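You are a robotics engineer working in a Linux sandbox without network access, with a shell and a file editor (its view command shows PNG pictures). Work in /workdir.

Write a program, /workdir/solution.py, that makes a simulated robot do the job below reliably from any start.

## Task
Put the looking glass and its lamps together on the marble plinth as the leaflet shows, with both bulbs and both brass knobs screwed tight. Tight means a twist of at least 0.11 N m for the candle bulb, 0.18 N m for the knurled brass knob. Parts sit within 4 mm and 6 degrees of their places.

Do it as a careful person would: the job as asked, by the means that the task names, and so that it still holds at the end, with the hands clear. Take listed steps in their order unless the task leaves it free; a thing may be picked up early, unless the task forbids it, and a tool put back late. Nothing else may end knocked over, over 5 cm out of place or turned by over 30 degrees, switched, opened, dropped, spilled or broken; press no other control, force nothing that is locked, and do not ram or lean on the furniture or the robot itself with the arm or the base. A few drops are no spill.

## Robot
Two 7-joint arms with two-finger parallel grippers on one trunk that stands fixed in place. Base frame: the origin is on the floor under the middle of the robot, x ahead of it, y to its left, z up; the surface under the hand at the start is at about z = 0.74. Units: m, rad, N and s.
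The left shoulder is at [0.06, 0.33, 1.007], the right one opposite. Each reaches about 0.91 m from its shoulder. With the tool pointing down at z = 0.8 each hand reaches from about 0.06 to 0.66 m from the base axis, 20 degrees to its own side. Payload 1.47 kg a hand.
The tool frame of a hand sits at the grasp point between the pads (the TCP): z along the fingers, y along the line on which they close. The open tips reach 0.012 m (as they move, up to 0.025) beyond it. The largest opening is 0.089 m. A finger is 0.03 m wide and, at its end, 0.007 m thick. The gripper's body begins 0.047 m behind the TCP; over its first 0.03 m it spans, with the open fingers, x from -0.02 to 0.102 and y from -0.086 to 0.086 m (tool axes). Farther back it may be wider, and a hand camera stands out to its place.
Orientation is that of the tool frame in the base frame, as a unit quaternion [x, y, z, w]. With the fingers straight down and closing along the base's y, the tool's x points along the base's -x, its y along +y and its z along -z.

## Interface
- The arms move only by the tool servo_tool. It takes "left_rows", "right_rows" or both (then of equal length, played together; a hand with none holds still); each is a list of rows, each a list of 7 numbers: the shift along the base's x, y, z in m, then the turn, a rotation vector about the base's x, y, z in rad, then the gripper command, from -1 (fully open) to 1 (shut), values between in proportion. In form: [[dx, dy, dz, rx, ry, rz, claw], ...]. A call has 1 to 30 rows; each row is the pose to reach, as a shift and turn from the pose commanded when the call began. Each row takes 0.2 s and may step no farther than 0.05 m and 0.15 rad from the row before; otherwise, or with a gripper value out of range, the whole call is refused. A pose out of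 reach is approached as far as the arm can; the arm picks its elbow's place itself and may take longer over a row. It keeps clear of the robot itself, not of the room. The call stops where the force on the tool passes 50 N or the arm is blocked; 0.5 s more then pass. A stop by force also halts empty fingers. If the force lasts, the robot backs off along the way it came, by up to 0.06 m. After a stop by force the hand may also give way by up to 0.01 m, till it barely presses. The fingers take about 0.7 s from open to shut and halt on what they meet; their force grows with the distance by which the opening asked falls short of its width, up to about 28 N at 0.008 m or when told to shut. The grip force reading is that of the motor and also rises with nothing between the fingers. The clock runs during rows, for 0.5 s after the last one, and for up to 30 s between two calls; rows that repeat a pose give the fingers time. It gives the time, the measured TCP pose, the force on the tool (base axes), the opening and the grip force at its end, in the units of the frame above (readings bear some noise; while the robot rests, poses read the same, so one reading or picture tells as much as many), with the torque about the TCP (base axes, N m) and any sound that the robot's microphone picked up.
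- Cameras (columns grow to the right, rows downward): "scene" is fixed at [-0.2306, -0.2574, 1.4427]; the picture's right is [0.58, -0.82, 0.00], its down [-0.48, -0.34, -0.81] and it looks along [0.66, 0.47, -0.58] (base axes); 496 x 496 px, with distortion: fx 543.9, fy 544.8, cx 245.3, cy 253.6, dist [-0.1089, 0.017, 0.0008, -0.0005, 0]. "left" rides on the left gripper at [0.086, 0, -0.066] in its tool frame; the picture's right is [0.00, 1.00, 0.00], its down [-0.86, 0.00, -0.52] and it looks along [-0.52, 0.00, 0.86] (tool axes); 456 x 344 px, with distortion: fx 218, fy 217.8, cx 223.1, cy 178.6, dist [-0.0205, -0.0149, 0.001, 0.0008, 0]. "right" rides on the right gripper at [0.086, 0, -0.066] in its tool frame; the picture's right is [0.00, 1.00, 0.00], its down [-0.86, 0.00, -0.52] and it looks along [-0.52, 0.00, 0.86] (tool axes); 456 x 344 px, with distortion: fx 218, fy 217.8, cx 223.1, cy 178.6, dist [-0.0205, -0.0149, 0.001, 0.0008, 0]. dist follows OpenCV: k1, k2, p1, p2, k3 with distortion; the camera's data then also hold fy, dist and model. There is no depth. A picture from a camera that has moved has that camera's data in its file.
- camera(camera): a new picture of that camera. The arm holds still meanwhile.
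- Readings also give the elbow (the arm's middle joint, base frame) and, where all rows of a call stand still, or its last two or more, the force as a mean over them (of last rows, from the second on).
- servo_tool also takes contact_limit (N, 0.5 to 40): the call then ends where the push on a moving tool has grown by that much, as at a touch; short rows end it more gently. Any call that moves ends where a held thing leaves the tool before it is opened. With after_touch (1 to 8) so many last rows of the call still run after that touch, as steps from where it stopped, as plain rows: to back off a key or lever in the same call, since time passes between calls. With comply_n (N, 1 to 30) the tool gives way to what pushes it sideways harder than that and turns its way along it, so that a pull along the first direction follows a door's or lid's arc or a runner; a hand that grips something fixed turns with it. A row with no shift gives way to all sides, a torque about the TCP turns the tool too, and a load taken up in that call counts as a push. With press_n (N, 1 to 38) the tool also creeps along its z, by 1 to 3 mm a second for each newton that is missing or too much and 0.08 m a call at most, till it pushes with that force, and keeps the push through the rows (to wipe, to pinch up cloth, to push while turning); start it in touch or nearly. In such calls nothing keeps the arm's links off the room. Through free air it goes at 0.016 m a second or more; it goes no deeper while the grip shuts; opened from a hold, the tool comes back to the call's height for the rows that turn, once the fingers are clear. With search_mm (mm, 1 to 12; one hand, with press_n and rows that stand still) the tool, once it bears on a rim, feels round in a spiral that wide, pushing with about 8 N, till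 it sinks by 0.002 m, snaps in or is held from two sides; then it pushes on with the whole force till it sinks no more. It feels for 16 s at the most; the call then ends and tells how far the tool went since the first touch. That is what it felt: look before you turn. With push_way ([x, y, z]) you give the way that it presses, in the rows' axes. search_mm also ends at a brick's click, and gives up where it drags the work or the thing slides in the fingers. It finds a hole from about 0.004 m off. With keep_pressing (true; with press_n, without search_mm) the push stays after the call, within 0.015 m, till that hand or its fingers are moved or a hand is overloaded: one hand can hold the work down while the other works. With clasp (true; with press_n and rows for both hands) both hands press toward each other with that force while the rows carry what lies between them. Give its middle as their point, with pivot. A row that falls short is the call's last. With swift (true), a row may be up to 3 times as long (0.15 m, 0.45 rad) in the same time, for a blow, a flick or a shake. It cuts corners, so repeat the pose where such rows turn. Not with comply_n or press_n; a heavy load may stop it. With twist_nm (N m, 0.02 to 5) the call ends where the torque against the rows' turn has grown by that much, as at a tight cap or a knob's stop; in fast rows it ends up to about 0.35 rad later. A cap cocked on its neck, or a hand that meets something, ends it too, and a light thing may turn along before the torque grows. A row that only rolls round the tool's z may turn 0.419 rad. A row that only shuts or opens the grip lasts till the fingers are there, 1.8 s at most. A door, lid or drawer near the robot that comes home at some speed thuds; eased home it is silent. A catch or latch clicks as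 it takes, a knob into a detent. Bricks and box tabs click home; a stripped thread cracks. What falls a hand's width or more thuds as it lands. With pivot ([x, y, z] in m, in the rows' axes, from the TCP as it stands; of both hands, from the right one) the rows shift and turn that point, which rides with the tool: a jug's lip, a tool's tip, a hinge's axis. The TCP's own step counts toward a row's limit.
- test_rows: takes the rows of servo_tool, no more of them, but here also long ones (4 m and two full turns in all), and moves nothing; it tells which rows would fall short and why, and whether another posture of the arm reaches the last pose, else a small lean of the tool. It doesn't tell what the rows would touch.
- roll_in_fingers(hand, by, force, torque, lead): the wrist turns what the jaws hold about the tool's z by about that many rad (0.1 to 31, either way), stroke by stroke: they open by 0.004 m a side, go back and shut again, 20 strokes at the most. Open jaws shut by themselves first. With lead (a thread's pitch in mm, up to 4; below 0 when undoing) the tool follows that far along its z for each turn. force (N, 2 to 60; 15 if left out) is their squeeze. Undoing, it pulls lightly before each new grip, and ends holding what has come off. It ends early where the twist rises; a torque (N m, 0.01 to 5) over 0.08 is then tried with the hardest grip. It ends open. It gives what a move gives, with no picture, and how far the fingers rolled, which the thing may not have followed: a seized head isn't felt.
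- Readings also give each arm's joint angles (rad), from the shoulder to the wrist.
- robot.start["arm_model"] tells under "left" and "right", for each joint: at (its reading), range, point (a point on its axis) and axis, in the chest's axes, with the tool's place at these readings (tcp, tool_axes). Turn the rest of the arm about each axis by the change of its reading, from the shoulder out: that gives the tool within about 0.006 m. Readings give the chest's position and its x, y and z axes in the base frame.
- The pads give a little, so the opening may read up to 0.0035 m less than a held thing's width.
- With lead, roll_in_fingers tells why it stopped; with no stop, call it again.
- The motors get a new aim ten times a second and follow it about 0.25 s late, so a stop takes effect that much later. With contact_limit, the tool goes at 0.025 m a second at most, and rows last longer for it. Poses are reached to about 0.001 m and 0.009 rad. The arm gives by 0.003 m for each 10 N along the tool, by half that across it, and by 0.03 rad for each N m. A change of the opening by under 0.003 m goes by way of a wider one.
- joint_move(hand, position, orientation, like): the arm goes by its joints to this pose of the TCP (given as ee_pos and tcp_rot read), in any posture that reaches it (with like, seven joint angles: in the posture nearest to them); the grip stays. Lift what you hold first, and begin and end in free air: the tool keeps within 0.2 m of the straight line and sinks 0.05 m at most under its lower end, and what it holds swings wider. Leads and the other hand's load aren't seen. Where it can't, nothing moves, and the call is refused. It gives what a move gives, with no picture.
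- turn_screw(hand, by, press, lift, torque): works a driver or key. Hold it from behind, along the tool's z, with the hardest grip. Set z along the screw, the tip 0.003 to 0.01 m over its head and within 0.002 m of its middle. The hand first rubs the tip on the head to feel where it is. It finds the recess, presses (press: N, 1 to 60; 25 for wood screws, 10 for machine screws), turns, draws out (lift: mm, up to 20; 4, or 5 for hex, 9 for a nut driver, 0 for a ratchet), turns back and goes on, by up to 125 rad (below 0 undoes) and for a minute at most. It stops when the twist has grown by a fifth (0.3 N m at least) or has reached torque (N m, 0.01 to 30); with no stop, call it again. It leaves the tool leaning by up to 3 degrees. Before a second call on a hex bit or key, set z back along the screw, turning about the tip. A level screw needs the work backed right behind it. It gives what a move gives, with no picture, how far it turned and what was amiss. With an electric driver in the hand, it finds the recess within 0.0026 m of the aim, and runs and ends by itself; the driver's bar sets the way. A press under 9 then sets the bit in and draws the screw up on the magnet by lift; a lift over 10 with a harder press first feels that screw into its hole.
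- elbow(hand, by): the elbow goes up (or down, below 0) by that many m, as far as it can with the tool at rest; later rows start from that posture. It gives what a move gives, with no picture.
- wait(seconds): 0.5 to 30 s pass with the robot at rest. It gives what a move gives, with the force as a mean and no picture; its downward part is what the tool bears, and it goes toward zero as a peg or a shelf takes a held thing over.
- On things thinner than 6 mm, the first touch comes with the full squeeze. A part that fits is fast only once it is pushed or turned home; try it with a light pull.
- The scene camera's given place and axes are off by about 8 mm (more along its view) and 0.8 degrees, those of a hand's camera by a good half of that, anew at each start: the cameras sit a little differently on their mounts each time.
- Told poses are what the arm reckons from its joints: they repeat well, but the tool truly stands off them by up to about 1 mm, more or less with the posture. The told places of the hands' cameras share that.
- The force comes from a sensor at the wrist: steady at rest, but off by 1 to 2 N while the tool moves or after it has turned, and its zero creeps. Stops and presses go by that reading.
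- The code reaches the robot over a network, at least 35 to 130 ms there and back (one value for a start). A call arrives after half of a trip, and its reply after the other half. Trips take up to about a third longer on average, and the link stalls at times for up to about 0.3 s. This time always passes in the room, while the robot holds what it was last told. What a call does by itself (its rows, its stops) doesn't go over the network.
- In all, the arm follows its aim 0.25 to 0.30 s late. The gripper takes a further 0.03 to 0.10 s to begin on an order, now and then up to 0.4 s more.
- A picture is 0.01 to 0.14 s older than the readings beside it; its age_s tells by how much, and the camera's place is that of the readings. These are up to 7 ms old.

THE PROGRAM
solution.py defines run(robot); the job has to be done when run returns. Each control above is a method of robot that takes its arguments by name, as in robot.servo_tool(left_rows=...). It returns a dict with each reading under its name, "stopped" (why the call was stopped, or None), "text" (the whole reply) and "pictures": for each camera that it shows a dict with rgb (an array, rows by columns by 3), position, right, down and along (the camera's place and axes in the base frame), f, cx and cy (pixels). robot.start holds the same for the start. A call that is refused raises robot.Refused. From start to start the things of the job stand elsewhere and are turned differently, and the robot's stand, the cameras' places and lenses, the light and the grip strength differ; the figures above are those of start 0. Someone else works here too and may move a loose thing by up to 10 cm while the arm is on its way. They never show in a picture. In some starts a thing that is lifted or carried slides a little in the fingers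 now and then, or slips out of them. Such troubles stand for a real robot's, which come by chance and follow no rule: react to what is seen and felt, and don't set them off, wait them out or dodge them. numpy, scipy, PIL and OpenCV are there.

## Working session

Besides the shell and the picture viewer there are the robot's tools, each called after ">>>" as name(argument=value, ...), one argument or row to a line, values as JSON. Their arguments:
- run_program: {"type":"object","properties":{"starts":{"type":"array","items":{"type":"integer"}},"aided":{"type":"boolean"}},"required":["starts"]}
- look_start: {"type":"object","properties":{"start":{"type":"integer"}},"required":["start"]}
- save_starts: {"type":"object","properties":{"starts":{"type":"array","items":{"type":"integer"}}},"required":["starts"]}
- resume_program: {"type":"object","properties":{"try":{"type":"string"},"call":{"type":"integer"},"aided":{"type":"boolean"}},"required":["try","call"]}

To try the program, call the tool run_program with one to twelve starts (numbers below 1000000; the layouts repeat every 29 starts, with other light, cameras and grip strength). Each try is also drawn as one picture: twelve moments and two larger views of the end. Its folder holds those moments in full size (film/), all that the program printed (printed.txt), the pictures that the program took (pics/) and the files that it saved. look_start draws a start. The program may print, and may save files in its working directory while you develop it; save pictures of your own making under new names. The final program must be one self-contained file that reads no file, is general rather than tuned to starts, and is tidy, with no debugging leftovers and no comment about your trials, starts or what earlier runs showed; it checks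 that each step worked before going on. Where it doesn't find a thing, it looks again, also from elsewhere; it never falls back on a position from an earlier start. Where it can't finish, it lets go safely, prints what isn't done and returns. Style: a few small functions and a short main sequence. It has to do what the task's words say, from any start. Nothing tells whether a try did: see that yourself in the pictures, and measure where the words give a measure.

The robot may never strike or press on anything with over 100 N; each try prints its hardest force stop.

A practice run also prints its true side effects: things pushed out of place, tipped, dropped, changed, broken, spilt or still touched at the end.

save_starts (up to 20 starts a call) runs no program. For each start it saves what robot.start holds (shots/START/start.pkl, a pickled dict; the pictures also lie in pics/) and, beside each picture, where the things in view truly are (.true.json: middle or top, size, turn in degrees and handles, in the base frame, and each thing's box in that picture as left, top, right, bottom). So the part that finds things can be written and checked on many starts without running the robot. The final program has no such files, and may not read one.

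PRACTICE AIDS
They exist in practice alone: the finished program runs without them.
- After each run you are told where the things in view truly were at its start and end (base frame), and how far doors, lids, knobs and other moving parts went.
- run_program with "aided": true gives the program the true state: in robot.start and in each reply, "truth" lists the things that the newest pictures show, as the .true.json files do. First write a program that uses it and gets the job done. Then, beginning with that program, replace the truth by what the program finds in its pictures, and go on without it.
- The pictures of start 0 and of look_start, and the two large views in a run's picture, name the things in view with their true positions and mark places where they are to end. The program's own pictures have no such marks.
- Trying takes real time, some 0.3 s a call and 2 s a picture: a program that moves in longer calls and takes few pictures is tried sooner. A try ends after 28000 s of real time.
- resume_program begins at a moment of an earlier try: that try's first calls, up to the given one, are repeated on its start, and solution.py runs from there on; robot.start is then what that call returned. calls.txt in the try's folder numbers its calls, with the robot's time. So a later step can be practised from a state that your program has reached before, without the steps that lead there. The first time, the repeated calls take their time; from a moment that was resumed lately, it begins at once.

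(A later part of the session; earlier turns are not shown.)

```bash
cd /workdir && cat src/c_find.py src/d_arm.py
```

```text
# ---------------------------------------------------------------- finding

CELL, LEVELS = 0.006, np.arange(0.008, 0.27, 0.008)


@dataclass(eq=False)
class Part:
    kind: Kind
    pose: np.ndarray
    score: float = 1

    @property
    def place(self):
        return apply(self.pose, self.kind.middle)[:2]

    @property
    def cloud(self):
        return apply(self.pose, self.kind.cloud)


def floor_under(steps, points):
    """The height under points of the table and the steps on it: the felt and the marble, as (side faces, rise)."""
    return TABLE + sum(rise * np.clip(0.5 - 100 * distance(faces, points), 0, 1) for faces, rise in steps)


def over_floor(steps, points):
    return (points[:, 2] - floor_under(steps, points)).min()


def votes(views, steps, low, high):
    """A grid of cells over the table between two corners, and the colour that each view shows at each."""
    grid = np.stack(np.meshgrid(*[np.arange(a, b, CELL) for a, b in zip(low, high)], LEVELS, indexing="ij"), -1)
    grid[..., 2] += floor_under(steps, grid[:, :, :1])
    return grid, np.array([v.colours_at(v.project(grid.reshape(-1, 3))).reshape(grid.shape[:3]) for v in views])


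def share(seen, colour):
    """From 0 to 1 for each cell: how well the views agree that it has this colour."""
    return np.clip((seen & colour > 0).sum(0) / np.maximum((seen > 0).sum(0), 2.4) * 2.5 - 1.1, 0, 1)


def find_felt(grid, seen):
    """The side faces of the felt board."""
    green = ndimage.binary_closing(ndimage.binary_opening(share(seen, GREEN)[..., 0] > 0.5), iterations=5)
    patches = ndimage.label(green)[0]
    cells = grid[patches == np.bincount(patches[green]).argmax(), 0, :2]
    middle, (depth, width), yaw = cv2.minAreaRect(np.float32(cells))
    return faces_of(apply(shift(*middle) @ turn(z=yaw), box(500 * depth + 14, 500 * width + 14, 9000)))


def rests(kind, yaws):
    """The ways in which a thing may stand or lie, its middle over the origin."""
    ways = [turn(z=yaw) for yaw in ([0] if kind in ROUND else yaws)]
    if kind.waist:
        ways += [turn(z=yaw) @ turn(y=90) for yaw in yaws]
    if kind is KNOB:
        ways.append(DOWN)
    return [shift(*-apply(way, kind.middle)[:2], -apply(way, kind.points)[:, 2].min(initial=0)) @ way for way in ways]


def blobs(grid, seen, kind, vacant=1):
    """Yields, best first, the places and yaws at which a patch of the thing's colour has its footprint."""
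    best, yaws = np.zeros((2, *grid.shape[:2]))
    own = ndimage.white_tophat(share(seen, kind.colours[0]), (14, 14, 1)) * vacant
    for yaw in range(0, 180, 9):
        for rest in rests(kind, [yaw]):
            body = apply(rest, kind.pieces[0])
            levels = abs(LEVELS - body[:, 2].mean()) < 0.005 + np.ptp(body[:, 2]) / 4
            inside = np.zeros((71, 71))
            for piece in kind.pieces[:kind.colours.count(kind.colours[0])]:
                cv2.fillConvexPoly(inside, cv2.convexHull((apply(rest, piece)[:, :2] / CELL + 35.5).astype(np.int32)), 1)
            around = cv2.dilate(inside, np.ones((7, 7))) - cv2.dilate(inside, np.ones((3, 3)))
            match = cv2.filter2D(own[..., levels].mean(2), -1, (inside / inside.sum() - around / around.sum()).T)
            yaws[match > best] = yaw
            best = np.maximum(best, match)
    while best.max() > 0.2:
        at = np.unravel_index(best.argmax(), best.shape)
        yield grid[at][0, :2], yaws[at]
        best[norm(grid[..., 0, :2] - grid[at][0, :2], axis=2) < 0.035] = 0


def settle(views, steps, kind, pose):
    """Fits a part both freely and flat on the floor; flat wins unless it looks clearly less like the views."""
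    def rated(pose):
        return Part(kind, pose, likeness(views, kind, pose) / (1 + (over_floor(steps, apply(pose, kind.points)) / 0.012) ** 2))
    free = rated(fit(views, kind, pose, FREE, (6, 4, 3, 2)))
    middle, up = apply(free.pose, kind.middle), abs(free.pose[2, :3]).argmax()
    if up != 2 and kind in ROUND:
        return free
    flat = twist([0, 0, 0, *Rotation.align_vectors([0, 0, free.pose[2, up]], free.pose[:3, up])[0].as_rotvec()]) @ free.pose
    floor = min((TABLE, FELT, MARBLE), key=lambda z: abs(floor_under(steps, middle) - z))
    flat = shift(*(middle - apply(flat, kind.middle))[:2], floor - apply(flat, kind.points)[:, 2].min()) @ flat
    flat = rated(fit(views, kind, flat, [(up + 1) % 3, (up + 2) % 3, up + 3], (5, 3, 2, 2)))
    return flat if flat.score > 0.8 * free.score else free


def best_part(views, steps, kind, place, yaw, guesses=()):
    """The likeliest way in which a thing may stand or lie near a place."""
    yaws = yaw + (np.array([-9, 0, 9]) if kind is PANE else np.arange(0, 360, {KNOB: 60, BULB: 90, POST: 180}.get(kind, 360)))
    point = np.array([[*place, MARBLE]])
    views = sorted(views, key=lambda v: norm(v.pose[:3, 3] - point) + (v.colours_at(v.project(point))[0] == 0))[:6]
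    poses = [fit(views, kind, shift(*place, floor_under(steps, point[0])) @ rest, [0, 1, 2, 5], (10, 7, 5)) for rest in rests(kind, yaws)]
    return max((settle(views, steps, kind, pose) for pose in [*guesses, *poses]), key=lambda p: p.score + 0.05 * (lean(p.pose) < 1))


def find_parts(views, steps, grid, seen, kinds, expected, fixed):
    """The parts of these kinds that the views show on a grid, likeliest first and each clear of all others."""
    parts, found = [settle(views, steps, part.kind, part.pose) for part in expected], []
    taken = KDTree(np.vstack([part.cloud[part.cloud[:, 2] > (MARBLE + 0.002) * (part.kind is PLINTH), :2] for part in fixed]))
    vacant = taken.query(grid[:, :, :1, :2], distance_upper_bound=CELL)[0] > CELL
    for kind in kinds:
        seeds = itertools.islice(blobs(grid, seen, STAND if kind is PANE else kind, vacant), 8)
        parts += [best_part(views, steps, kind, *seed) for seed in seeds]
    for part in sorted(parts, key=lambda p: -p.score * (2 if p.kind is POST else 1)):
        if part.score > 0.3 and all(p.kind.distance(apply(inv(p.pose) @ part.pose, part.kind.middle)) > 0.006 for p in fixed + found):
            found.append(part)
    return found


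def face_groove(views, part):
    """Turns an upright post's frame so that its groove, the darkest of four notches in its top, is toward -y."""
    def brightness(pose):
        notch = apply(pose, box(2, (-8.5, -7), (174, 174)))
        return sum(cv2.remap(v.image, np.float32([v.project(notch)]), None, cv2.INTER_LINEAR).mean() for v in views)
    if part.kind is POST and lean(part.pose) < 12:
        part.pose = min((part.pose @ turn(z=yaw) for yaw in range(0, 360, 90)), key=brightness)


# ---------------------------------------------------------------- arms

FULL_OPENING, TRAVEL_HEIGHT, WRIST = 0.0889, 1.05, np.array([0, 0, -0.25])
HOUSING = np.array([[75, 0, 0], [69, 30, 18], [63, 60, 36], [0, 120, 78]]) / 1000    # left of, along and over the elbow


class Arm:
    """One arm with its gripper and camera. `aim` is the pose last commanded, `load` the part held, in the tool frame."""

    def __init__(self, robot, side):
        self.robot, self.side, self.reply = robot, side, robot.start
        model, chest = robot.start["arm_model"][side], np.array(robot.start["chest axes"])
        self.zero, self.limits = np.array(model["at"]), np.array(model["range"]) + [0.06, -0.06]
        self.axes, self.pivots = model["axis"] @ chest, model["point"] @ chest + robot.start["chest position"]
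        self.axes /= norm(self.axes, axis=1)[:, None]
        self.shoulder, self.outward = self.pivots[0], np.sign(self.pivots[0, 1])
        self.home = self.aim = self.pose
        self.lane = -0.22, 0.55             # how far toward its own side the wrist may go, near the trunk
        self.corner = 0.08, 0.44, 1.35      # of the clothes rail on the left wall
        self.mount = shift(0.0863, 0, -0.066) @ turn(y=-31.13) @ turn(z=90)
        self.claw, self.load, self.white = -1.0, None, None

    @property
    def pose(self):
        return twist([*self.reply[self.side + "_ee_pos"], *Rotation.from_quat(self.reply[self.side + "_tcp_rot"]).as_rotvec()])

    @property
    def opening(self):
        return self.reply[self.side + "_gripper_width"]

    @property
    def joints(self):
        return np.array(self.reply[self.side + "_joint angles"])

    def forward(self, joints):
        """The tool's pose and the joints' axes and pivots at these angles."""
        link, axes, pivots = shift(), [], []
        for axis, pivot, angle in zip(self.axes, self.pivots, joints - self.zero):
            axes.append(link[:3, :3] @ axis)
            pivots.append(apply(link, pivot))
            link = link @ twist([*pivot, *axis * angle]) @ shift(*-pivot)
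        return link @ self.home, np.array(axes), np.array(pivots)

    def inverse(self, pose, joints):
        """Joint angles for a pose, from a guess whose third angle is kept; None if the arm would be fully stretched."""
        for _ in range(30):
            tool, axes, pivots = self.forward(joints)
            miss = gap(tool, pose) * [1, 1, 1, 0.3, 0.3, 0.3]
            if norm(miss) < 3e-4:
                span = norm(pivots[3] - pivots[0]) + norm(pivots[5] - pivots[3])
                return joints if 0.17 < norm(pivots[5] - pivots[0]) < span - 0.008 and abs(joints[6]) < 2.95 else None
            rates = np.c_[np.cross(axes, tool[:3, 3] - pivots), 0.3 * axes]
            rates[2] = 0
            step = rates @ np.linalg.solve(rates.T @ rates + 1e-4 * np.eye(6), miss)
            joints = joints + step / max(1, abs(step[:6]).max() / 0.4)
            joints = np.r_[np.clip(joints[:6], *self.limits[:6].T), (joints[6] + np.pi) % (2 * np.pi) - np.pi]

    def elbow_room(self, joints):
        """How far the forearm's housing, which bulges to the elbow's left, is from the corner that it keeps out of."""
        _, axes, pivots = self.forward(joints)
        housing = pivots[3] + HOUSING @ [axes[3], -axes[4], np.cross(axes[3], axes[4])]
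        return norm(np.clip(housing - self.corner, [0, -1, -1], [1, 0, 1]), axis=1).min() - 0.065

    def posture(self, pose):
        """Joint angles for a pose, or None. The elbow is up, and swung inward where it needs more room."""
        wrist = apply(pose, WRIST) - self.shoulder
        guess = np.array([-self.outward * np.radians(heading(wrist)), 0, 0, 1.9, 0, 1.2, 0])
        guess[6] = self.outward * gap(self.forward(guess)[0], pose)[5]
        joints = self.inverse(pose, guess) if norm(wrist) < 0.73 else None
        for _ in range(3):
            if joints is None or self.elbow_room(joints) > 0.08:
                return joints
            joints = self.inverse(pose, joints + np.sign(joints[1]) * np.array([0.3, 0, -0.3, 0, 0, 0, 0]))
        return joints if joints is not None and self.elbow_room(joints) > 0.03 else None

    def call(self, control, **arguments):
        """Runs a control and gives why it stopped, if it did."""
        try:
            self.reply = getattr(self.robot, control)(**arguments)
        except self.robot.Refused as refusal:
            raise Trouble(f"{control} was refused: {refusal}") from None
        if self.load and self.opening < self.load.kind.width / 2:
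            lost, self.load, self.aim = self.load, None, self.pose
            raise Trouble(f"the {lost.kind.name} slipped out of the fingers")
        return self.reply["stopped"]

    def glide(self, *poses, step=0.025, touch=None):
        """Moves straight through poses; with `touch`, only until the push grows by that many N. Tells if it did."""
        way = [self.aim]
        for pose in poses:
            start, whole = way[-1], gap(way[-1], pose)
            count = int(np.ceil(max(norm(whole[:3]), norm(whole[3:]) / 4) / step - 1e-3))
            way += [moved(start, whole * (i + 1) / count) for i in range(count)]
        for first in range(0, len(way) - 1, 30):
            rows = [[*gap(self.aim, pose).tolist(), self.claw] for pose in way[first + 1:first + 31]]
            stopped = self.call("servo_tool", **{self.side + "_rows": rows}, **{"contact_limit": touch} if touch else {})
            if not stopped:
                self.aim = way[first + len(rows)]
            elif "row's line" in stopped:
                start, end = way[first + int(re.search(r"row (\d+)", stopped)[1]) - 1:][:2]
                row = gap(start, end)
                along = gap(start, self.pose)[:3] @ row[:3] / (row[:3] @ row[:3] + 1e-12)
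                self.aim = moved(start, np.r_[row[:3] * along, row[3:] * np.clip(along, 0, 1)])
                return True
            else:
                self.aim = self.pose
                raise Trouble(stopped)
        return False

    def jump(self, pose):
        """Goes to a pose by the joints."""
        stopped = self.call("joint_move", hand=self.side, position=pose[:3, 3].tolist(), like=self.posture(pose).tolist(),
                            orientation=Rotation.from_matrix(pose[:3, :3]).as_quat().tolist())
        self.aim = self.pose if stopped else pose
        if stopped:
            raise Trouble(stopped)

    def route(self, joints, poses, count):
        """Joint angles on the way from these through poses, so many to each; none if a pose is out of reach."""
        stops = [joints, *map(self.posture, poses)]
        return [] if any(q is None for q in stops) else list(np.vstack(np.linspace(stops[:-1], stops[1:], count + 1)[1:]))

    def risk(self, poses, height):
        """By how much the elbow lacks room, or the tool sinks under a height, if the arm jumps through these poses."""
        return max((max(0, 0.03 - self.elbow_room(q), height - 0.02 - self.forward(q)[0][2, 3])
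                    for q in self.route(self.joints, poses, 8)), default=np.inf)

    def within_reach(self, pose, most):
        """This pose, drawn toward the middle of the arm's range as far as need be; unchanged if `most` is too little."""
        out = (apply(pose, WRIST) - self.shoulder) * [1, 1, 0]
        drawn = (shift(*out * pull) @ pose for pull in np.arange(0, most, 0.015) * np.sign(0.45 - norm(out)) / norm(out))
        return next((p for p in drawn if self.posture(p) is not None), pose)

    def climb(self, pose, height):
        """Poses from this one up to a height."""
        way = [pose]
        while way[-1][2, 3] < height - 0.001:
            way.append(self.within_reach(shift(z=min(0.05, height - way[-1][2, 3])) @ way[-1], 0.05))
        return way

    def reaches(self, pose, obstacles):
        """Whether the hand can come straight down to a pose, its wrist clear of the other arm, the wall and obstacles."""
        x, y, _ = apply(pose, WRIST)
        in_lane = self.lane[0] < min(y * self.outward, pose[1, 3] * self.outward + 0.05)
        joints = self.posture(pose) if in_lane and x > 0.19 and y * self.outward < self.lane[1] + np.clip(x - 0.42, 0, 0.08) else None
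        if joints is None:
            return False
        forearm = np.linspace(*self.forward(joints)[2][[5, 3]], 9)
        if forearm[0, 2] < TABLE + 0.09 or obstacles.query(forearm)[0].min() < 0.075:
            return False
        way = self.route(joints, [pose @ shift(z=-0.04), *self.climb(shift(z=0.06) @ pose, 1.11)], 2)
        return way and all(self.elbow_room(q) > 0.03 and abs(q[5]) > 0.12 and abs(q[6]) < 2.7 for q in way)

    def travel(self, pose, height=TRAVEL_HEIGHT):
        """Goes up to a height, across, with a detour if need be, and down to a pose."""
        self.glide(*self.climb(self.aim, height))
        *way, top = self.climb(pose, height)
        routes = [[top]]
        if self.posture(top) is None:
            raise Trouble("a pose is out of reach")
        if self.risk([top], height):
            middle = self.climb(self.forward((self.joints + self.posture(top)) / 2)[0], height)[-1]
            routes += [[shift(x, y) @ middle, top] for y in (0, -0.1, -0.2) for x in (0, 0.07, -0.07)]
        for stop in min(routes, key=partial(self.risk, height=height)):
            self.jump(stop)
        self.glide(*way[::-1])

    def unfold(self):
        """Reaches straight ahead, which draws the elbow forward."""
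        x, y, z = self.aim[:3, 3]
        self.glide(moved(self.aim, [0.62 - x, np.clip(y, -0.3, 0.3) - y, 1.07 - z, 0, 0, -self.outward * self.joints[6] / 3]))
        self.jump(self.aim)

    def park(self):
        rest = shift(0.62, 0.48 * self.outward, 1.07) @ DOWN
        if norm(gap(self.aim, rest)) > 0.01:
            self.travel(rest)

    def grip(self, opening):
        before, self.claw = self.claw, max(1 - 2 * opening / FULL_OPENING, -1.0)
        if self.claw != before:
            self.call("servo_tool", **{self.side + "_rows": [[0.0] * 6 + [self.claw]]})

    def look(self):
        self.call("wait", seconds=0.5)
        return View(self, self.robot.camera(camera=self.side)["pictures"][self.side])

    def bring(self, *poses, **how):
        """Glides so that the part held goes through these poses."""
        return self.glide(*[pose @ inv(self.load.pose) for pose in poses], **how)

    def let_go(self):
        kind, self.load = self.load.kind, None
        self.grip(kind.width + 0.005)
        self.grip(kind.gape)
```

```bash
cd /workdir && cat src/e_bench.py
```

```text
# ---------------------------------------------------------------- the bench

# Where the hands look from, as (x, y, tilt); the first view of each sets its camera's white.
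OUTLOOKS = {"left": [(0.42, 0.1, 15), (0.55, 0.14, 33), (0.55, 0.32, 33), (0.55, 0.5, 33), (0.44, 0.47, 15), (0.42, 0.3, 15)],
            "right": [(0.42, 0.03, 15), (0.42, -0.15, 15), (0.42, -0.33, 15), (0.6, -0.32, 25), (0.6, -0.16, 25), (0.6, 0, 25)]}
TABLE_CORNERS = (0.15, -0.5), (0.9, 0.7)


class Bench:
    """What is known of the table: the parts still loose, those fitted, the felt, and other things as `clutter`."""

    def __init__(self, robot):
        self.arms = self.fitter, self.helper = Arm(robot, "left"), Arm(robot, "right")
        self.wanted = [BULB, BULB, SHADE, SHADE, POST, POST, PANE, RAIL, KNOB, KNOB]
        self.loose, self.fitted, self.steps, self.shunned, self.faults = [], [], [], [], []
        self.arm = self.plinth = self.felt = self.clutter = None
        self.surveys = 0

    def use(self, arm):
        """Parks the other arm."""
        self.arms[arm is self.fitter].park()
        self.arm = arm
        return arm

    def views_of_table(self, arm):
        """Views from the outlooks, which shift a little from one survey to the next."""
        self.use(arm).grip(FULL_OPENING)
        aside, views = 0.03 * np.sin(2 * self.surveys), []
        for x, y, tilt in OUTLOOKS[arm.side]:
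            with suppress(Trouble):
                arm.travel(shift(x + aside, y + aside, 1.06) @ turn(z=500 * aside) @ turn(y=-tilt) @ DOWN)
                views.append(arm.look())
        return views

    def views_around(self, arm, place, height=TRAVEL_HEIGHT, out=0.0):
        """Views of a place from four sides."""
        yaws = heading(place - arm.shoulder[:2]) + np.array([-135, -45, 45, 135])
        views = []
        for yaw in yaws[::-1] if arm.joints[6] > 0 else yaws:
            pose = shift(*place, height) @ turn(z=yaw) @ shift(out) @ DOWN
            pose[:2, 3] = max(pose[0, 3], 0.2), np.clip(pose[1, 3] * arm.outward, *arm.lane) * arm.outward
            with suppress(Trouble):
                self.use(arm).travel(arm.within_reach(pose, 0.3), height if views else TRAVEL_HEIGHT)
                arm.grip(FULL_OPENING)
                views.append(arm.look())
        return views

    def close_views(self, arm, place, out):
        """Views around a place from as low as the things near it allow."""
        things = [(part.cloud, 0.2) for part in self.fitted + self.loose] + [(self.clutter, 0.12)]
        top = max(points[norm(points[:, :2] - place, axis=1) < out + radius, 2].max(initial=0.865) for points, radius in things)
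        return self.views_around(arm, place, min(top + 0.035, TRAVEL_HEIGHT), out)

    def find_plinth(self):
        """Finds the plinth by its two brass discs, and gives the views that show it."""
        for self.surveys in range(3):
            views, mount = self.views_of_table(self.fitter), self.fitter.mount
            for place, yaw in itertools.islice(blobs(*votes(views, self.steps, *TABLE_CORNERS), SOCKETS), 2):
                around = self.views_around(self.fitter, place)
                pose = fit(around, PLINTH, shift(*place, MARBLE) @ turn(z=(yaw + 90) % 180 - 90), SLIDE, (16, 12, 12, 10))
                self.plinth = calibrate(views + around, pose)
                if likeness(around, PLINTH, self.plinth) > 0.55:
                    return views + around
                self.fitter.mount = mount
        raise Trouble("the plinth was not found")

    def explore(self):
        """Finds the plinth and the parts, and calibrates both cameras on the plinth."""
        left = self.find_plinth()
        aside, *ends = apply(self.plinth, np.array([[-0.03, -0.12, 0], [0, -0.1, 0], [0, 0.1, 0]]))[:, :2]
        right = self.views_of_table(self.helper) + self.views_around(self.helper, aside)
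        calibrate(right, self.plinth)
        self.fitted = [Part(PLINTH, self.plinth)]
        self.steps = [(faces_of(apply(self.plinth, box(38, 163, 9000))), MARBLE - FELT)]
        self.fitter.lane, self.fitter.corner = (-0.22, self.plinth[1, 3] + 0.39), self.plinth[:3, 3] + [-0.53, 0.32, 0.574]
        self.survey(left + right)
        close = [view for end in ends for view in self.close_views(self.fitter, end, 0)]
        self.plinth = calibrate(left + close, self.plinth)

    def survey(self, views=None):
        """Looks over the whole table."""
        self.surveys += 1
        views = views or self.views_of_table(self.helper) + self.views_of_table(self.fitter)
        grid, seen = votes(views, self.steps, *TABLE_CORNERS)
        if self.felt is None:
            self.felt = find_felt(grid, seen)
            self.steps.append((self.felt, FELT - TABLE))
            filled = np.cumprod(share(seen, WHITE | CREAM | PINK | TAN | BRASS | WOOD) > 0.9, axis=2)
            filled = ndimage.binary_opening(filled, np.ones((3, 3, 1)))[::2, ::2]
            self.clutter = grid[::2, ::2][filled & ~ndimage.binary_erosion(filled, border_value=1)]
        self.notice(views, grid, seen, self.loose)

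    def scan(self, place):
        """Looks closely around a place."""
        arm = min(self.arms, key=lambda a: norm(place - a.shoulder[:2]) - 0.1 * (a is self.fitter))
        views = self.close_views(arm, place, 0.05)
        if len(views) > 1:
            expected = [part for part in self.loose if norm(part.place - place) < 0.12]
            self.notice(views, *votes(views, self.steps, place - 0.22, place + 0.22), expected, place)
        return views

    def lacks(self, kind):
        return sum(part.kind is kind for part in self.loose) < self.wanted.count(kind)

    def notice(self, views, grid, seen, expected, place=None):
        """Replaces the parts expected by those that the views show, near a place if one is given."""
        self.loose, kinds = [part for part in self.loose if part not in expected], dict.fromkeys(self.wanted)
        for sought, guesses in (kinds, expected), (filter(self.lacks, kinds), []):
            found = find_parts(views, self.steps, grid, seen, sought, guesses, self.fitted + self.loose)
            found = sorted(self.loose + [p for p in found if place is None or norm(p.place - place) < 0.16], key=lambda p: -p.score)
            self.loose = [p for kind in kinds for p in [p for p in found if p.kind is kind][:self.wanted.count(kind)]]
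        known = np.vstack([part.cloud for part in self.fitted + self.loose if part.kind is not PANE])
        self.clutter = self.clutter[KDTree(known[:, :2]).query(self.clutter[:, :2])[0] > 0.02]

    def locate(self, kind, near):
        """A loose part of this kind, near a place if possible, with fresh views of it."""
        nooks = self.plinth[:2, 3] + np.mgrid[-0.17:0.2:0.28, -0.55:0.5:0.2].reshape(2, -1).T
        for search in [self.survey] * 2 + [partial(self.scan, nook) for nook in nooks] + [self.survey]:
            if self.lacks(kind):
                search()
            for part in sorted((p for p in self.loose if p.kind is kind), key=lambda p: norm(p.place - near))[:1]:
                views = self.scan(part.place)
                for found in self.loose:
                    if found.kind is kind and norm(found.place - part.place) < 0.025:
                        return found, views
        raise Trouble(f"no {kind.name} was found")

    def free_spots(self, footprints, kind):
        """Places on the felt, each with a cost, where the left hand has room to take such a part from above."""
        places = np.mgrid[0.25:0.8:0.01, -0.2:0.7:0.01, FELT:1].reshape(3, -1).T
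        from_plinth = norm(np.maximum(abs(apply(inv(self.plinth), places)) - [0, 0.15, 1], 0), axis=1)
        reach = norm((places - self.fitter.shoulder)[:, :2], axis=1)
        in_reach = (0.34 - kind.hold / 3 < reach) & (reach < 0.66)
        places = places[(distance(self.felt, places) < -0.042) & (from_plinth > 0.135) & in_reach]
        room = footprints.query(places[:, :2])[0]
        while room.max(initial=0) > 0.04:
            spot = places[room.argmax()]
            yield 3 * np.exp((0.04 - room.max()) / 0.02), spot
            room[norm(places - spot, axis=1) < 0.045] = 0

    def carry(self, arm, pose):
        """Takes the part held over everything else to a pose."""
        hang = norm(arm.load.cloud, axis=1).max() if arm.load.kind is not RAIL else 0
        arm.travel(pose @ inv(arm.load.pose), max(TRAVEL_HEIGHT, *[p.cloud[:, 2].max() + 0.03 + hang for p in self.fitted + self.loose]))


# ---------------------------------------------------------------- planning

SLACK = 0.006   # the least by which the fingers open wider than a part


class Room:
    """The room that is left by some parts, the clutter and the arms' pedestals."""

    def __init__(self, bench, parts):
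        pedestals = [arm.shoulder + lathe(*[(z, 75) for z in range(-260, 100, 25)]) for arm in bench.arms]
        self.solids, self.clutter = np.vstack(pedestals + [part.cloud for part in parts]), bench.clutter
        self.obstacles = KDTree(np.r_[self.solids, self.clutter])
        self.footprints = KDTree(self.obstacles.data[:, :2])
        self.shunned, self.reached = bench.shunned, {}

    def reaches(self, tool, arm):
        key = arm.side, (tool.round(5) + 0).tobytes()
        if key not in self.reached:
            self.reached[key] = arm.reaches(tool, self.obstacles)
        return self.reached[key]

    def has_place(self, kind, pose):
        return self.footprints.query(apply(pose, kind.cloud[::9])[:, :2])[0].min() > 0.02

    def crowding(self, tool, opening):
        """A cost that grows as a hand at this pose comes near the solids, the clutter or a pose tried before."""
        def clearance(points):
            local = apply(inv(tool), points)
            return hand(opening).distance(local[(abs(local - [0.02, 0, -0.13]) < [0.14, 0.14, 0.21]).all(1)]).min(initial=0.06)
        tried = sum(np.exp(-norm((tool - pose) * [3, 3, 3, 30]) ** 2) for pose in self.shunned)
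        return 10 * np.exp(-clearance(self.solids) / 0.006) + 3 * np.exp(-clearance(self.clutter) / 0.02) + 3 * tried


def grasps(steps, part):
    """Yields ways to take a part, as (cost, its pose, the tool's pose). Only those that cost nothing do for fitting it."""
    kind, offsets = part.kind, (0, -0.03, 0.03, -0.06, 0.06)

    def tool_at(pads):
        tool = pads @ DOWN @ shift(z=-0.012)
        lowest = apply(tool, hand(kind.width).points)[:, 2].min()
        return shift(z=max(0, floor_under(steps, pads[:3, 3]) + 0.002 - lowest)) @ tool

    for pose in [part.pose] + [part.pose @ shift(z=2 * kind.middle[2]) @ DOWN] * (kind in (SHADE, RAIL)):
        if lean(pose) < (40 if kind is RAIL else 12):
            for yaw, tilt, along in itertools.product(range(0, 360, 90 if kind is POST else kind.symmetry), (0, -25, 25),
                                                      offsets if kind is RAIL else [0]):
                turned = (shift(*pose[:3, 3]) if kind in ROUND else pose) @ turn(z=yaw)
                tool = tool_at(turned @ shift(along, 0, kind.hold - 0.012) @ turn(y=tilt))
                yield abs(tilt) / 25 + 15 * abs(along), pose if kind is POST else turned, tool
        elif kind.waist:
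            yaws, slope = (range(0, 360, 30), 180) if lean(pose) > 160 else ([heading(pose[:, 2])], lean(pose))
            for yaw, tilt, side, along in itertools.product(yaws, range(-30, 31, 15), (0, 180), offsets if kind is POST else [0]):
                waist = shift(*apply(pose, np.array([0, 0, kind.waist + along]))) @ turn(z=yaw)
                tool = tool_at(waist @ turn(y=tilt) @ turn(z=side))
                yield 0.1 + 15 * abs(along), waist @ turn(y=slope) @ shift(z=-kind.waist - along), tool


def set_downs(kind, pose, offset, spots):
    """Yields (cost, pose) for setting a part down: upright, or nearer to it where the hand cannot lean so far."""
    body = np.vstack(hand(kind.gape).pieces[2:])
    for tilt in [] if kind is PANE else [0] if lean(pose) < 40 else [0, 72, 92] if kind is KNOB else [0, 90]:
        rest = shift(z=-apply(turn(y=tilt), kind.points)[:, 2].min()) @ turn(y=tilt)
        rest = shift(*-apply(rest, kind.middle)[:2]) @ rest
        if apply(rest @ offset, body)[:, 2].min() > 0.008:
            slant = lean(rest @ offset @ DOWN)
            for way, (cost, spot) in itertools.product([turn(z=yaw) @ rest for yaw in range(0, 360, 15)], spots):
                yield cost + tilt / 18 + (slant / 60) ** 2, shift(*spot) @ way


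def options(bench, room, part, goal):
    """Yields moves for a part: their cost without the crowding at their end, grasp, last tool pose, target, and if final."""
    kind, spots = part.kind, list(bench.free_spots(room.footprints, part.kind))
    for effort, pose, grasp in grasps(bench.steps, part):
        offset, pick = inv(pose) @ grasp, effort + room.crowding(grasp, kind.width + SLACK)
        for cost, target in set_downs(kind, pose, offset, spots):
            tool = target @ offset
            yield pick + 4 + cost + 8 * max(0, 0.3 - apply(tool, WRIST)[0]), grasp, tool, target, False
        for yaw in range(0, 360, kind.symmetry) if effort == 0 and goal is not None else []:
            tool = goal @ turn(z=yaw) @ offset
            yield pick - 0.1 * tool[0, 0], grasp, tool, goal @ turn(z=yaw), True


def plan(bench, room, part, goal):
    """The least cramped move, to the goal or else to a free spot: arm, grasp, the part's new pose, and if it is the goal."""
    best, limit = None, 40
    for cost, grasp, tool, target, final in sorted(options(bench, room, part, goal), key=lambda move: move[0]):
        for arm in bench.arms[:1] if final else bench.arms:
            if cost < limit - 0.2 and room.reaches(grasp, arm) and (final or room.has_place(part.kind, target)):
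                total = cost + room.crowding(tool, part.kind.gape)
                if total < limit and room.reaches(tool, arm):
                    best, limit = (arm, grasp, target, final), total
    if best is None:
        raise Trouble(f"there is no way to take the {part.kind.name}")
    return best


def pick_cost(bench, room, part):
    """How hard it is to get at a part in such a way that it can be set down."""
    ways = [(effort + room.crowding(tool, part.kind.gape), tool) for effort, pose, tool in grasps(bench.steps, part)
            if any(set_downs(part.kind, pose, inv(pose) @ tool, [(0, ())]))]
    return next((cost for cost, tool in sorted(ways, key=lambda way: way[0]) if any(room.reaches(tool, arm) for arm in bench.arms)), 99)
```

```bash
cd /workdir && cat src/f_task.py; cat dev/hooks.py; cat dev/build.sh; cat dev/ed.py
```

```text
# ---------------------------------------------------------------- handling

def approach(bench, room, arm, part, grasp, views):
    """Lowers the open hand round a part, looking on the way. Gives the part's pose, or None if it lies otherwise."""
    kind = part.kind
    bench.use(arm).glide(*arm.climb(arm.aim, TRAVEL_HEIGHT))
    arm.grip(kind.gape if room.crowding(grasp, kind.gape) < 6 else kind.width + SLACK)
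    arm.travel(shift(z=0.06) @ grasp)
    for last in (False, True):
        views.append(arm.look())
        part.pose = best_part(views, bench.steps, kind, part.place, heading(part.pose[:, 0]), [part.pose]).pose
        if likeness(views[-1:], kind, part.pose) < 0.2:
            raise Trouble(f"the {kind.name} is not where it was seen")
        face_groove(views, part)
        ways = [(norm(gap(grasp, tool) * [25, 25, 25, 1, 1, 1]), pose, tool) for _, pose, tool in grasps(bench.steps, part)]
        change, pose, grasp = min(ways, key=lambda way: way[0], default=(1, None, None))
        if change > 0.3:
            return None
        if not last:
            arm.glide(shift(z=0.055) @ grasp)
        if arm.glide(grasp, step=0.005, touch=6) and norm(gap(arm.pose, grasp)[:3]) > 0.004:
            raise Trouble(f"the hand met something on its way to the {kind.name}")
    return pose


def lift_off(bench, room, arm, part):
    """Lifts the part held a little and, where there is room, takes it in from the table's edge."""
    ways = [shift(x, 0, 0.02 + x / 3) for x in np.arange(0, max(bench.plinth[0, 3] - 0.13 - part.place[0], 0.01), 0.02)]
    free = itertools.takewhile(lambda way: room.has_place(part.kind, way @ part.pose)
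                               and room.crowding(way @ arm.aim, part.kind.width) < 2, ways[1:])
    arm.glide(*[way @ arm.aim for way in (ways[0], *free)])


def take(bench, part, views, goal):
    """Takes a part; gives the arm, where the part is to go, and whether that is the goal."""
    room = Room(bench, [other for other in bench.fitted + bench.loose if other is not part])
    face_groove(views, part)
    for _ in range(3):
        arm, grasp, target, final = plan(bench, room, part, goal)
        bench.shunned.append(grasp)
        pose = approach(bench, room, arm, part, grasp, views)
        if pose is not None:
            held, gape = inv(arm.pose) @ pose, arm.opening
            arm.grip(0)
            if abs(arm.opening - part.kind.width) > 0.004:
                arm.grip(gape)
                raise Trouble(f"the fingers missed the {part.kind.name}")
            arm.load, part.pose = Part(part.kind, held), pose
            bench.loose.remove(part)
            bench.shunned[-1] = target @ inv(held)
            lift_off(bench, room, arm, part)
            return arm, target, final
    raise Trouble(f"it is not clear how the {part.kind.name} lies")


def lower(arm, pose, start, end=-0.004, touch=3):
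    """Lowers the part held to a height over a pose, and slowly on to another, until it bears; gives the height reached."""
    if not arm.bring(shift(z=start) @ pose, step=0.004, touch=touch + 2):
        arm.bring(shift(z=end) @ pose, step=0.001 if start - end < 0.045 else 0.0025, touch=touch)
    return (arm.pose @ arm.load.pose)[2, 3] - pose[2, 3]


def set_down(bench, arm, pose):
    bench.carry(arm, shift(z=0.04) @ pose)
    lower(arm, pose, 0.008, -0.01, touch=2.5)
    bench.loose.append(Part(arm.load.kind, arm.pose @ arm.load.pose))
    arm.let_go()
    arm.glide(arm.aim @ shift(z=-0.04), step=0.01)


def put_back(bench, arm, pose):
    """Sets the part held down where it was taken or, failing that, right below the hand."""
    with suppress(Trouble):
        set_down(bench, arm, pose)
    if arm.load:
        arm.glide(shift(z=TABLE - arm.aim[2, 3]) @ arm.aim, step=0.003, touch=4)
        arm.let_go()


# ---------------------------------------------------------------- fitting

# For each kind, the heights over its place at which it enters and under which it is in, and how often to feel for it.
ENTRY = {BULB: (0.022, 0.011, 17), SHADE: (0.020, 0.003, 17), POST: (0.030, 0.004, 3),
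         PANE: (0.160, 0.030, 17), RAIL: (0.032, 0.012, 17), KNOB: (0.016, 0.0085, 17)}
NUDGES = [shift()] + [turn(z=a) @ shift(r) @ turn(z=-a) for r, angles in (
    (0.0016, (0, 180, 60, 240, 120, 300)), (0.0032, range(0, 360, 36))) for a in angles]
# Thread pitch in mm, the turn from start to seat in rad, and the torque asked for in N m.
THREADS = {BULB: (2.8, 18.5, 0.16), KNOB: (1.0, 41, 0.25)}


def tip_in(arm, goal):
    """Brings a post's foot into its mortise by one corner first, then straightens it; gives the height reached."""
    def leaning(along, height, angle):
        return goal @ turn(z=45) @ shift(along, 0, MARBLE - goal[2, 3] + height) @ turn(y=angle) @ turn(z=-45)
    arm.bring(leaning(-0.003, (arm.aim @ arm.load.pose)[2, 3] - MARBLE, 8), step=0.008)
    lower(arm, leaning(-0.003, 0, 8), 0.008, touch=2)
    height = (arm.aim @ arm.load.pose)[2, 3] - MARBLE
    arm.bring(leaning(0.004, height, 8), step=0.001)
    arm.bring(*[leaning(0.004, height - 0.003 * k / 8, 8 - k) for k in range(1, 9)])
    arm.bring(leaning(0, height - 0.003, 0))
    return lower(arm, goal, MARBLE - goal[2, 3] + height - 0.003, touch=6)


def insert(bench, arm, goal):
    """Lowers the part held into its place, feeling round for it where it bears too high."""
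    kind = arm.load.kind
    start, seated, tries = ENTRY[kind]
    bench.carry(arm, shift(z=max(start, 0.07) + 0.025) @ goal)
    for nudge in NUDGES[:tries]:
        height = tip_in(arm, goal @ nudge) if kind is POST else lower(arm, goal @ nudge, start)
        if height < seated:
            return
        arm.bring(shift(z=height + (0.03 if kind is POST else 0.007)) @ goal @ nudge, step=0.004)
        start = height + 0.005
    raise Trouble(f"the {kind.name} does not go into its place")


def screw_in(arm):
    """Turns the part held until it is tight and lets it go; tells whether it got tight at the end of its thread."""
    kind, arm.load, turned, stopped = arm.load.kind, None, 0, None
    pitch, angle, torque = THREADS[kind]
    while not stopped and turned < 1.3 * angle:
        stopped = arm.call("roll_in_fingers", hand=arm.side, by=28, force=15, torque=torque, lead=pitch)
        arm.aim, arm.claw = arm.pose, 1 - 2 * arm.opening / FULL_OPENING
        rolled = re.search(r"fingers rolled: (\S+)", arm.reply["text"])
        turned += max(float(rolled[1]) if rolled else 0, 1)
    arm.grip(kind.gape)
    return "torque asked for" in (stopped or "") and turned > 0.7 * angle


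def confirm(arm, kind, goal):
    """Lifts the open hand off a part, and looks whether that is in its place."""
    views = [arm.look()]
    arm.glide(shift(z=0.05) @ arm.aim, step=0.01)
    views.append(arm.look())
    pose = fit(views, kind, goal, [0, 1, 2])
    if likeness(views, kind, pose) < 0.15 or norm(gap(goal, pose)[:3]) > 0.01:
        raise Trouble(f"the {kind.name} is not in its place")


def fit_part(bench, arm, goal):
    """Puts the part held in its place for good."""
    kind = arm.load.kind
    insert(bench, arm, goal)
    tight = screw_in(arm) if kind in THREADS else arm.let_go()
    confirm(arm, kind, goal)
    if kind in THREADS and not tight:
        bench.faults.append(f"a {kind.name} did not get tight")
    bench.fitted.append(Part(kind, goal))
    bench.wanted.remove(kind)


def move(bench, kind, goal, near):
    """Fits a part of this kind at the goal; with no goal, sets the one near a place down on a free spot."""
    bench.shunned = []
    for _ in range(12):
        part, views = bench.locate(kind, near)
        try:
            arm, target, final = take(bench, part, views, goal)
            (fit_part if final else set_down)(bench, arm, target)
            if final or goal is None:
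                return
            near = target[:2, 3]
        except Trouble as trouble:
            print(f"Trying again: {trouble}.")
            if bench.arm.load:
                put_back(bench, bench.arm, part.pose)
            if bench.lacks(kind):
                bench.scan(bench.arm.pose[:2, 3])
    raise Trouble(f"the {kind.name} could not be fitted")


def clear_the_way(bench, coming):
    """Moves off those parts that the hand could hardly get at once the coming one is fitted."""
    bare, built = Room(bench, bench.fitted[:1]), Room(bench, bench.fitted + [coming])
    for part in list(bench.loose):
        if part.kind not in (coming.kind, PANE) and pick_cost(bench, built, part) > pick_cost(bench, bare, part) + 1.5:
            move(bench, part.kind, None, part.place)


def square_frame(bench):
    """Squeezes the rail at its place, since tightening a knob twists the frame."""
    arm, rail = bench.fitter, next(part for part in bench.fitted if part.kind is RAIL)
    grasp = rail.pose @ shift(z=RAIL.hold) @ DOWN
    arm.travel(shift(z=0.04) @ grasp)
    arm.glide(grasp, step=0.004, touch=5)
    for opening in 0, RAIL.width + SLACK, RAIL.gape:
        arm.grip(opening)
    confirm(arm, RAIL, rail.pose)


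# Each part in the leaflet's order, with its place along the plinth and the height of its foot over the marble.
STEPS = [(BULB, -0.134, 0.013), (BULB, 0.134, 0.013), (SHADE, -0.134, 0.003), (SHADE, 0.134, 0.003),
         (POST, -0.074, -0.022), (POST, 0.074, -0.022), (PANE, 0, 0), (RAIL, 0, 0.152),
         (KNOB, -0.074, 0.168), (KNOB, 0.074, 0.168)]


def run(robot):
    bench = Bench(robot)
    try:
        for arm in bench.arms:
            arm.unfold()
        bench.explore()
        for kind, along, height in STEPS:
            goal = bench.plinth @ shift(0, along, height) @ turn(z=90 - 90 * np.sign(along))
            clear_the_way(bench, Part(kind, goal))
            move(bench, kind, goal, goal[:2, 3])
            if kind is KNOB:
                square_frame(bench)
    except Trouble as trouble:
        bench.faults += [str(trouble)] + [f"a {kind.name} is not fitted" for kind in bench.wanted]
    for arm in bench.arms:
        with suppress(Trouble):
            arm.park()
    print(f"Not done: {'; '.join(bench.faults)}." if bench.faults else "The looking glass and its lamps are put together.")


# ================================================================ DEV HOOKS
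import sys as _sys, pickle as _pk, time as _time, traceback as _tb, os as _os
np.set_printoptions(precision=4, suppress=True, linewidth=220)
cv2.setNumThreads(1)
_S = dict(truth=[], n=0, t=0, calls=0, troubles=0, cap=4500, log=None)
def _log(*a): print(f"[{_S['t']:.0f}|c{_S['calls']}|v{_S['n']}]", *a, file=_S['log'])
def _mid(kind, pose):
    P = kind.points; return apply(pose, (P.min(0) + P.max(0)) / 2)
def _cmp(kind, pose):
    c = _mid(kind, pose); T = [t for t in _S['truth'] if t['name'].endswith(kind.name) and 'centre' in t]
    s = f"{kind.name}@{c.round(4)} lean {lean(pose):.1f}"
    if not T: return s
    t = min(T, key=lambda t: norm(t['centre'] - c))
    return s + f" ERR {((c - t['centre']) * 1000).round(1)} true tilt {t.get('tilt')}" + (f" yaw {heading(pose[:,0]):.1f}/{t.get('yaw')}" if kind not in ROUND else '')
def _wrap(owner, name, after=None, before=None):
    f = owner[name] if isinstance(owner, dict) else getattr(owner, name)
    def g(*a, **k):
        b = before(*a, **k) if before else None
        r = f(*a, **k)
        if after: after(r, b, *a, **k)
        return r
    if isinstance(owner, dict): owner[name] = g
    else: setattr(owner, name, g)
class _Cut(Exception): pass
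class _Robot:
    def __init__(s, r): s.r = r; s.start = r.start; s.Refused = r.Refused
    def __getattr__(s, n):
        def f(**k):
            _S['calls'] += 1
            if _time.time() - _S['t0'] > _S['cap'] or _S['troubles'] > 12: raise _Cut()
            try: r = getattr(s.r, n)(**k)
            except s.r.Refused as e: _log('REFUSED', n, str(k)[:300], e); raise
            if n == 'camera': _S['truth'] = r.get('truth') or []; _S['pic'] = r['pictures'][k['camera']]
            else:
                _S['t'] = r['t']; h = k.get('hand') or ('left' if 'left_rows' in k else 'right' if 'right_rows' in k else None)
                if h: print(_S['calls'], n, h, r['t'], r[h+'_ee_pos'], 'F', r[h+'_force'], 'M', r[h+'_moment'], 'w', r[h+'_gripper_width'], r[h+'_finger_force'], 'q', r[h+'_joint angles'], 'el', r[h+'_elbow'], r['stopped'] or '', file=_S['raw'])
                extra = [x for x in r['text'].split('\n') if not x.startswith(('t:', 'left_', 'right_', 'chest', 'head', 'stops so far', 'hardest')) and 'joints allow' not in x and "row's line" not in x]
                if extra: _log('   ', n, h, extra)
            return r
        return f
def _look(v, b, arm):
    tag = [f.name for f in _tb.extract_stack() if f.name not in ('g', '_look', '<listcomp>')][-2:]
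    _pk.dump(dict(n=_S['n'], call=_S['calls'], t=_S['t'], tag='/'.join(tag), hand=arm.side, T=arm.pose, w=arm.opening, mount=arm.mount, white=arm.white, truth=_S['truth'],
                  load=arm.load and (arm.load.kind.name, arm.load.pose), pic={**{k: x for k, x in _S['pic'].items() if k != 'rgb'}, 'png': cv2.imencode('.png', _S['pic']['rgb'])[1]}), _S['views']); _S['views'].flush(); _S['n'] += 1
def _state(b): _pk.dump(dict(n=_S['n'], felt=b.felt, steps=b.steps, clutter=b.clutter, plinth=b.plinth, loose=[(p.kind.name, p.pose, p.score) for p in b.loose], fitted=[(p.kind.name, p.pose) for p in b.fitted]), _S['states']); _S['states'].flush()
_G = globals()
_wrap(Arm, 'look', _look)
_wrap(Bench, 'notice', lambda r, old, b, *a: ([_log('  found', f'{p.score:.2f}', _cmp(p.kind, p.pose)) for p in b.loose if p not in old], _state(b)), lambda b, *a: list(b.loose))
_wrap(Bench, 'survey', before=lambda *a: _log('SURVEY'))
_wrap(_G, 'calibrate', lambda r, b, views, p: _log('calib', views[0].arm.side, r[:3, 3], f'{heading(r[:,0]):.2f}', f'like {likeness(views, PLINTH, r):.2f}'))
_wrap(_G, 'move', before=lambda b, k, g, n: _log('== MOVE', k.name, None if g is None else g[:3, 3], f'real {_time.time()-_S["t0"]:.0f} cpu {_time.process_time():.0f}'))
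_wrap(_G, 'plan', lambda r, _, b, room, part, goal: _log('  plan', r[0].side, f'pick {r[1][:2,3].round(3)} yaw {heading(r[1][:,0]):.0f} tilt {lean(r[1]@DOWN):.0f} c {room.crowding(r[1], part.kind.width+SLACK):.1f} ->', r[2][:3, 3].round(3), f'lean {lean(r[2]):.0f}', 'FINAL' if r[3] else ''))
_wrap(_G, 'approach', lambda r, _, b, room, arm, part, g, views: _log('  approach', 'REPLAN' if r is None else '', _cmp(part.kind, part.pose), 'like', [round(float(likeness([v], part.kind, part.pose)), 2) for v in views[-2:]]))
_wrap(_G, 'lower', lambda r, _, arm, *a, **k: _log(f'  lower -> {r*1000:.1f}', arm.reply[arm.side + '_force']))
_wrap(_G, 'screw_in', lambda r, z, arm, *a: _log('  screw ->', r, f'dz {(arm.pose[2,3]-z)*1000:.1f}'), lambda arm, *a: arm.pose[2, 3])
def _fitted(p, _, views, kind, goal, axes, *a):
    if axes == [0, 1, 2]: _log('  confirm', f'{likeness(views, kind, p):.2f}', (gap(goal, p)[:3] * 1000).round(1), 'goal', _cmp(kind, goal))
_wrap(_G, 'fit', _fitted)
_wrap(_G, 'square_frame', before=lambda b: _log('  SQUARE', [(t['name'][-4:], t['centre'], t['yaw'], t['tilt']) for t in _S['truth'] if t['name'][-4:] in ('post', 'rail')]))
_oi = Trouble.__init__
Trouble.__init__ = lambda s, *a: (_oi(s, *a), _log('TROUBLE', *a), _S.update(troubles=_S['troubles'] + 1))[0]
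_run = run
def run(robot):
    _S.update(log=open('log.txt', 'w', buffering=1), raw=open('raw.txt', 'w', buffering=1), views=open('views.pkl', 'wb'), states=open('states.pkl', 'wb'), t0=_time.time())
    _sys.stdout = _S['log']
    try: _run(_Robot(robot))
    except _Cut: _log('CUT')
    except Exception: _log(_tb.format_exc())
    _log('END', f'real {_time.time()-_S["t0"]:.0f} cpu {_time.process_time():.0f}')
cd /workdir; cat src/*.py > solution.py; [ "$1" = final ] || cat dev/hooks.py >> solution.py; [ -n "$2" ] && cat $2 >> solution.py; python -m py_compile solution.py; wc -l solution.py
import re
def sub(f,a,b,n=1):
    p='/workdir/src/'+[x for x in __import__('os').listdir('/workdir/src') if x.startswith(f+'_')][0]; s=open(p).read()
    assert a in s,('missing',f,a[:60]); open(p,'w').write(s.replace(a,b) if n==0 else s.replace(a,b,n))
def fn(f,name,new):
    """replace a function or method"""
    p='/workdir/src/'+[x for x in __import__('os').listdir('/workdir/src') if x.startswith(f+'_')][0]; s=open(p).read()
    m=re.search(r'^( *)def '+name+r'\(.*\n(?:\n*\1 .*\n)*',s,re.M); assert m,name
    open(p,'w').write(s[:m.start()]+(new.strip('\n')+'\n' if new else '')+(s[m.end():] if new else s[m.end():].lstrip('\n')))
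```

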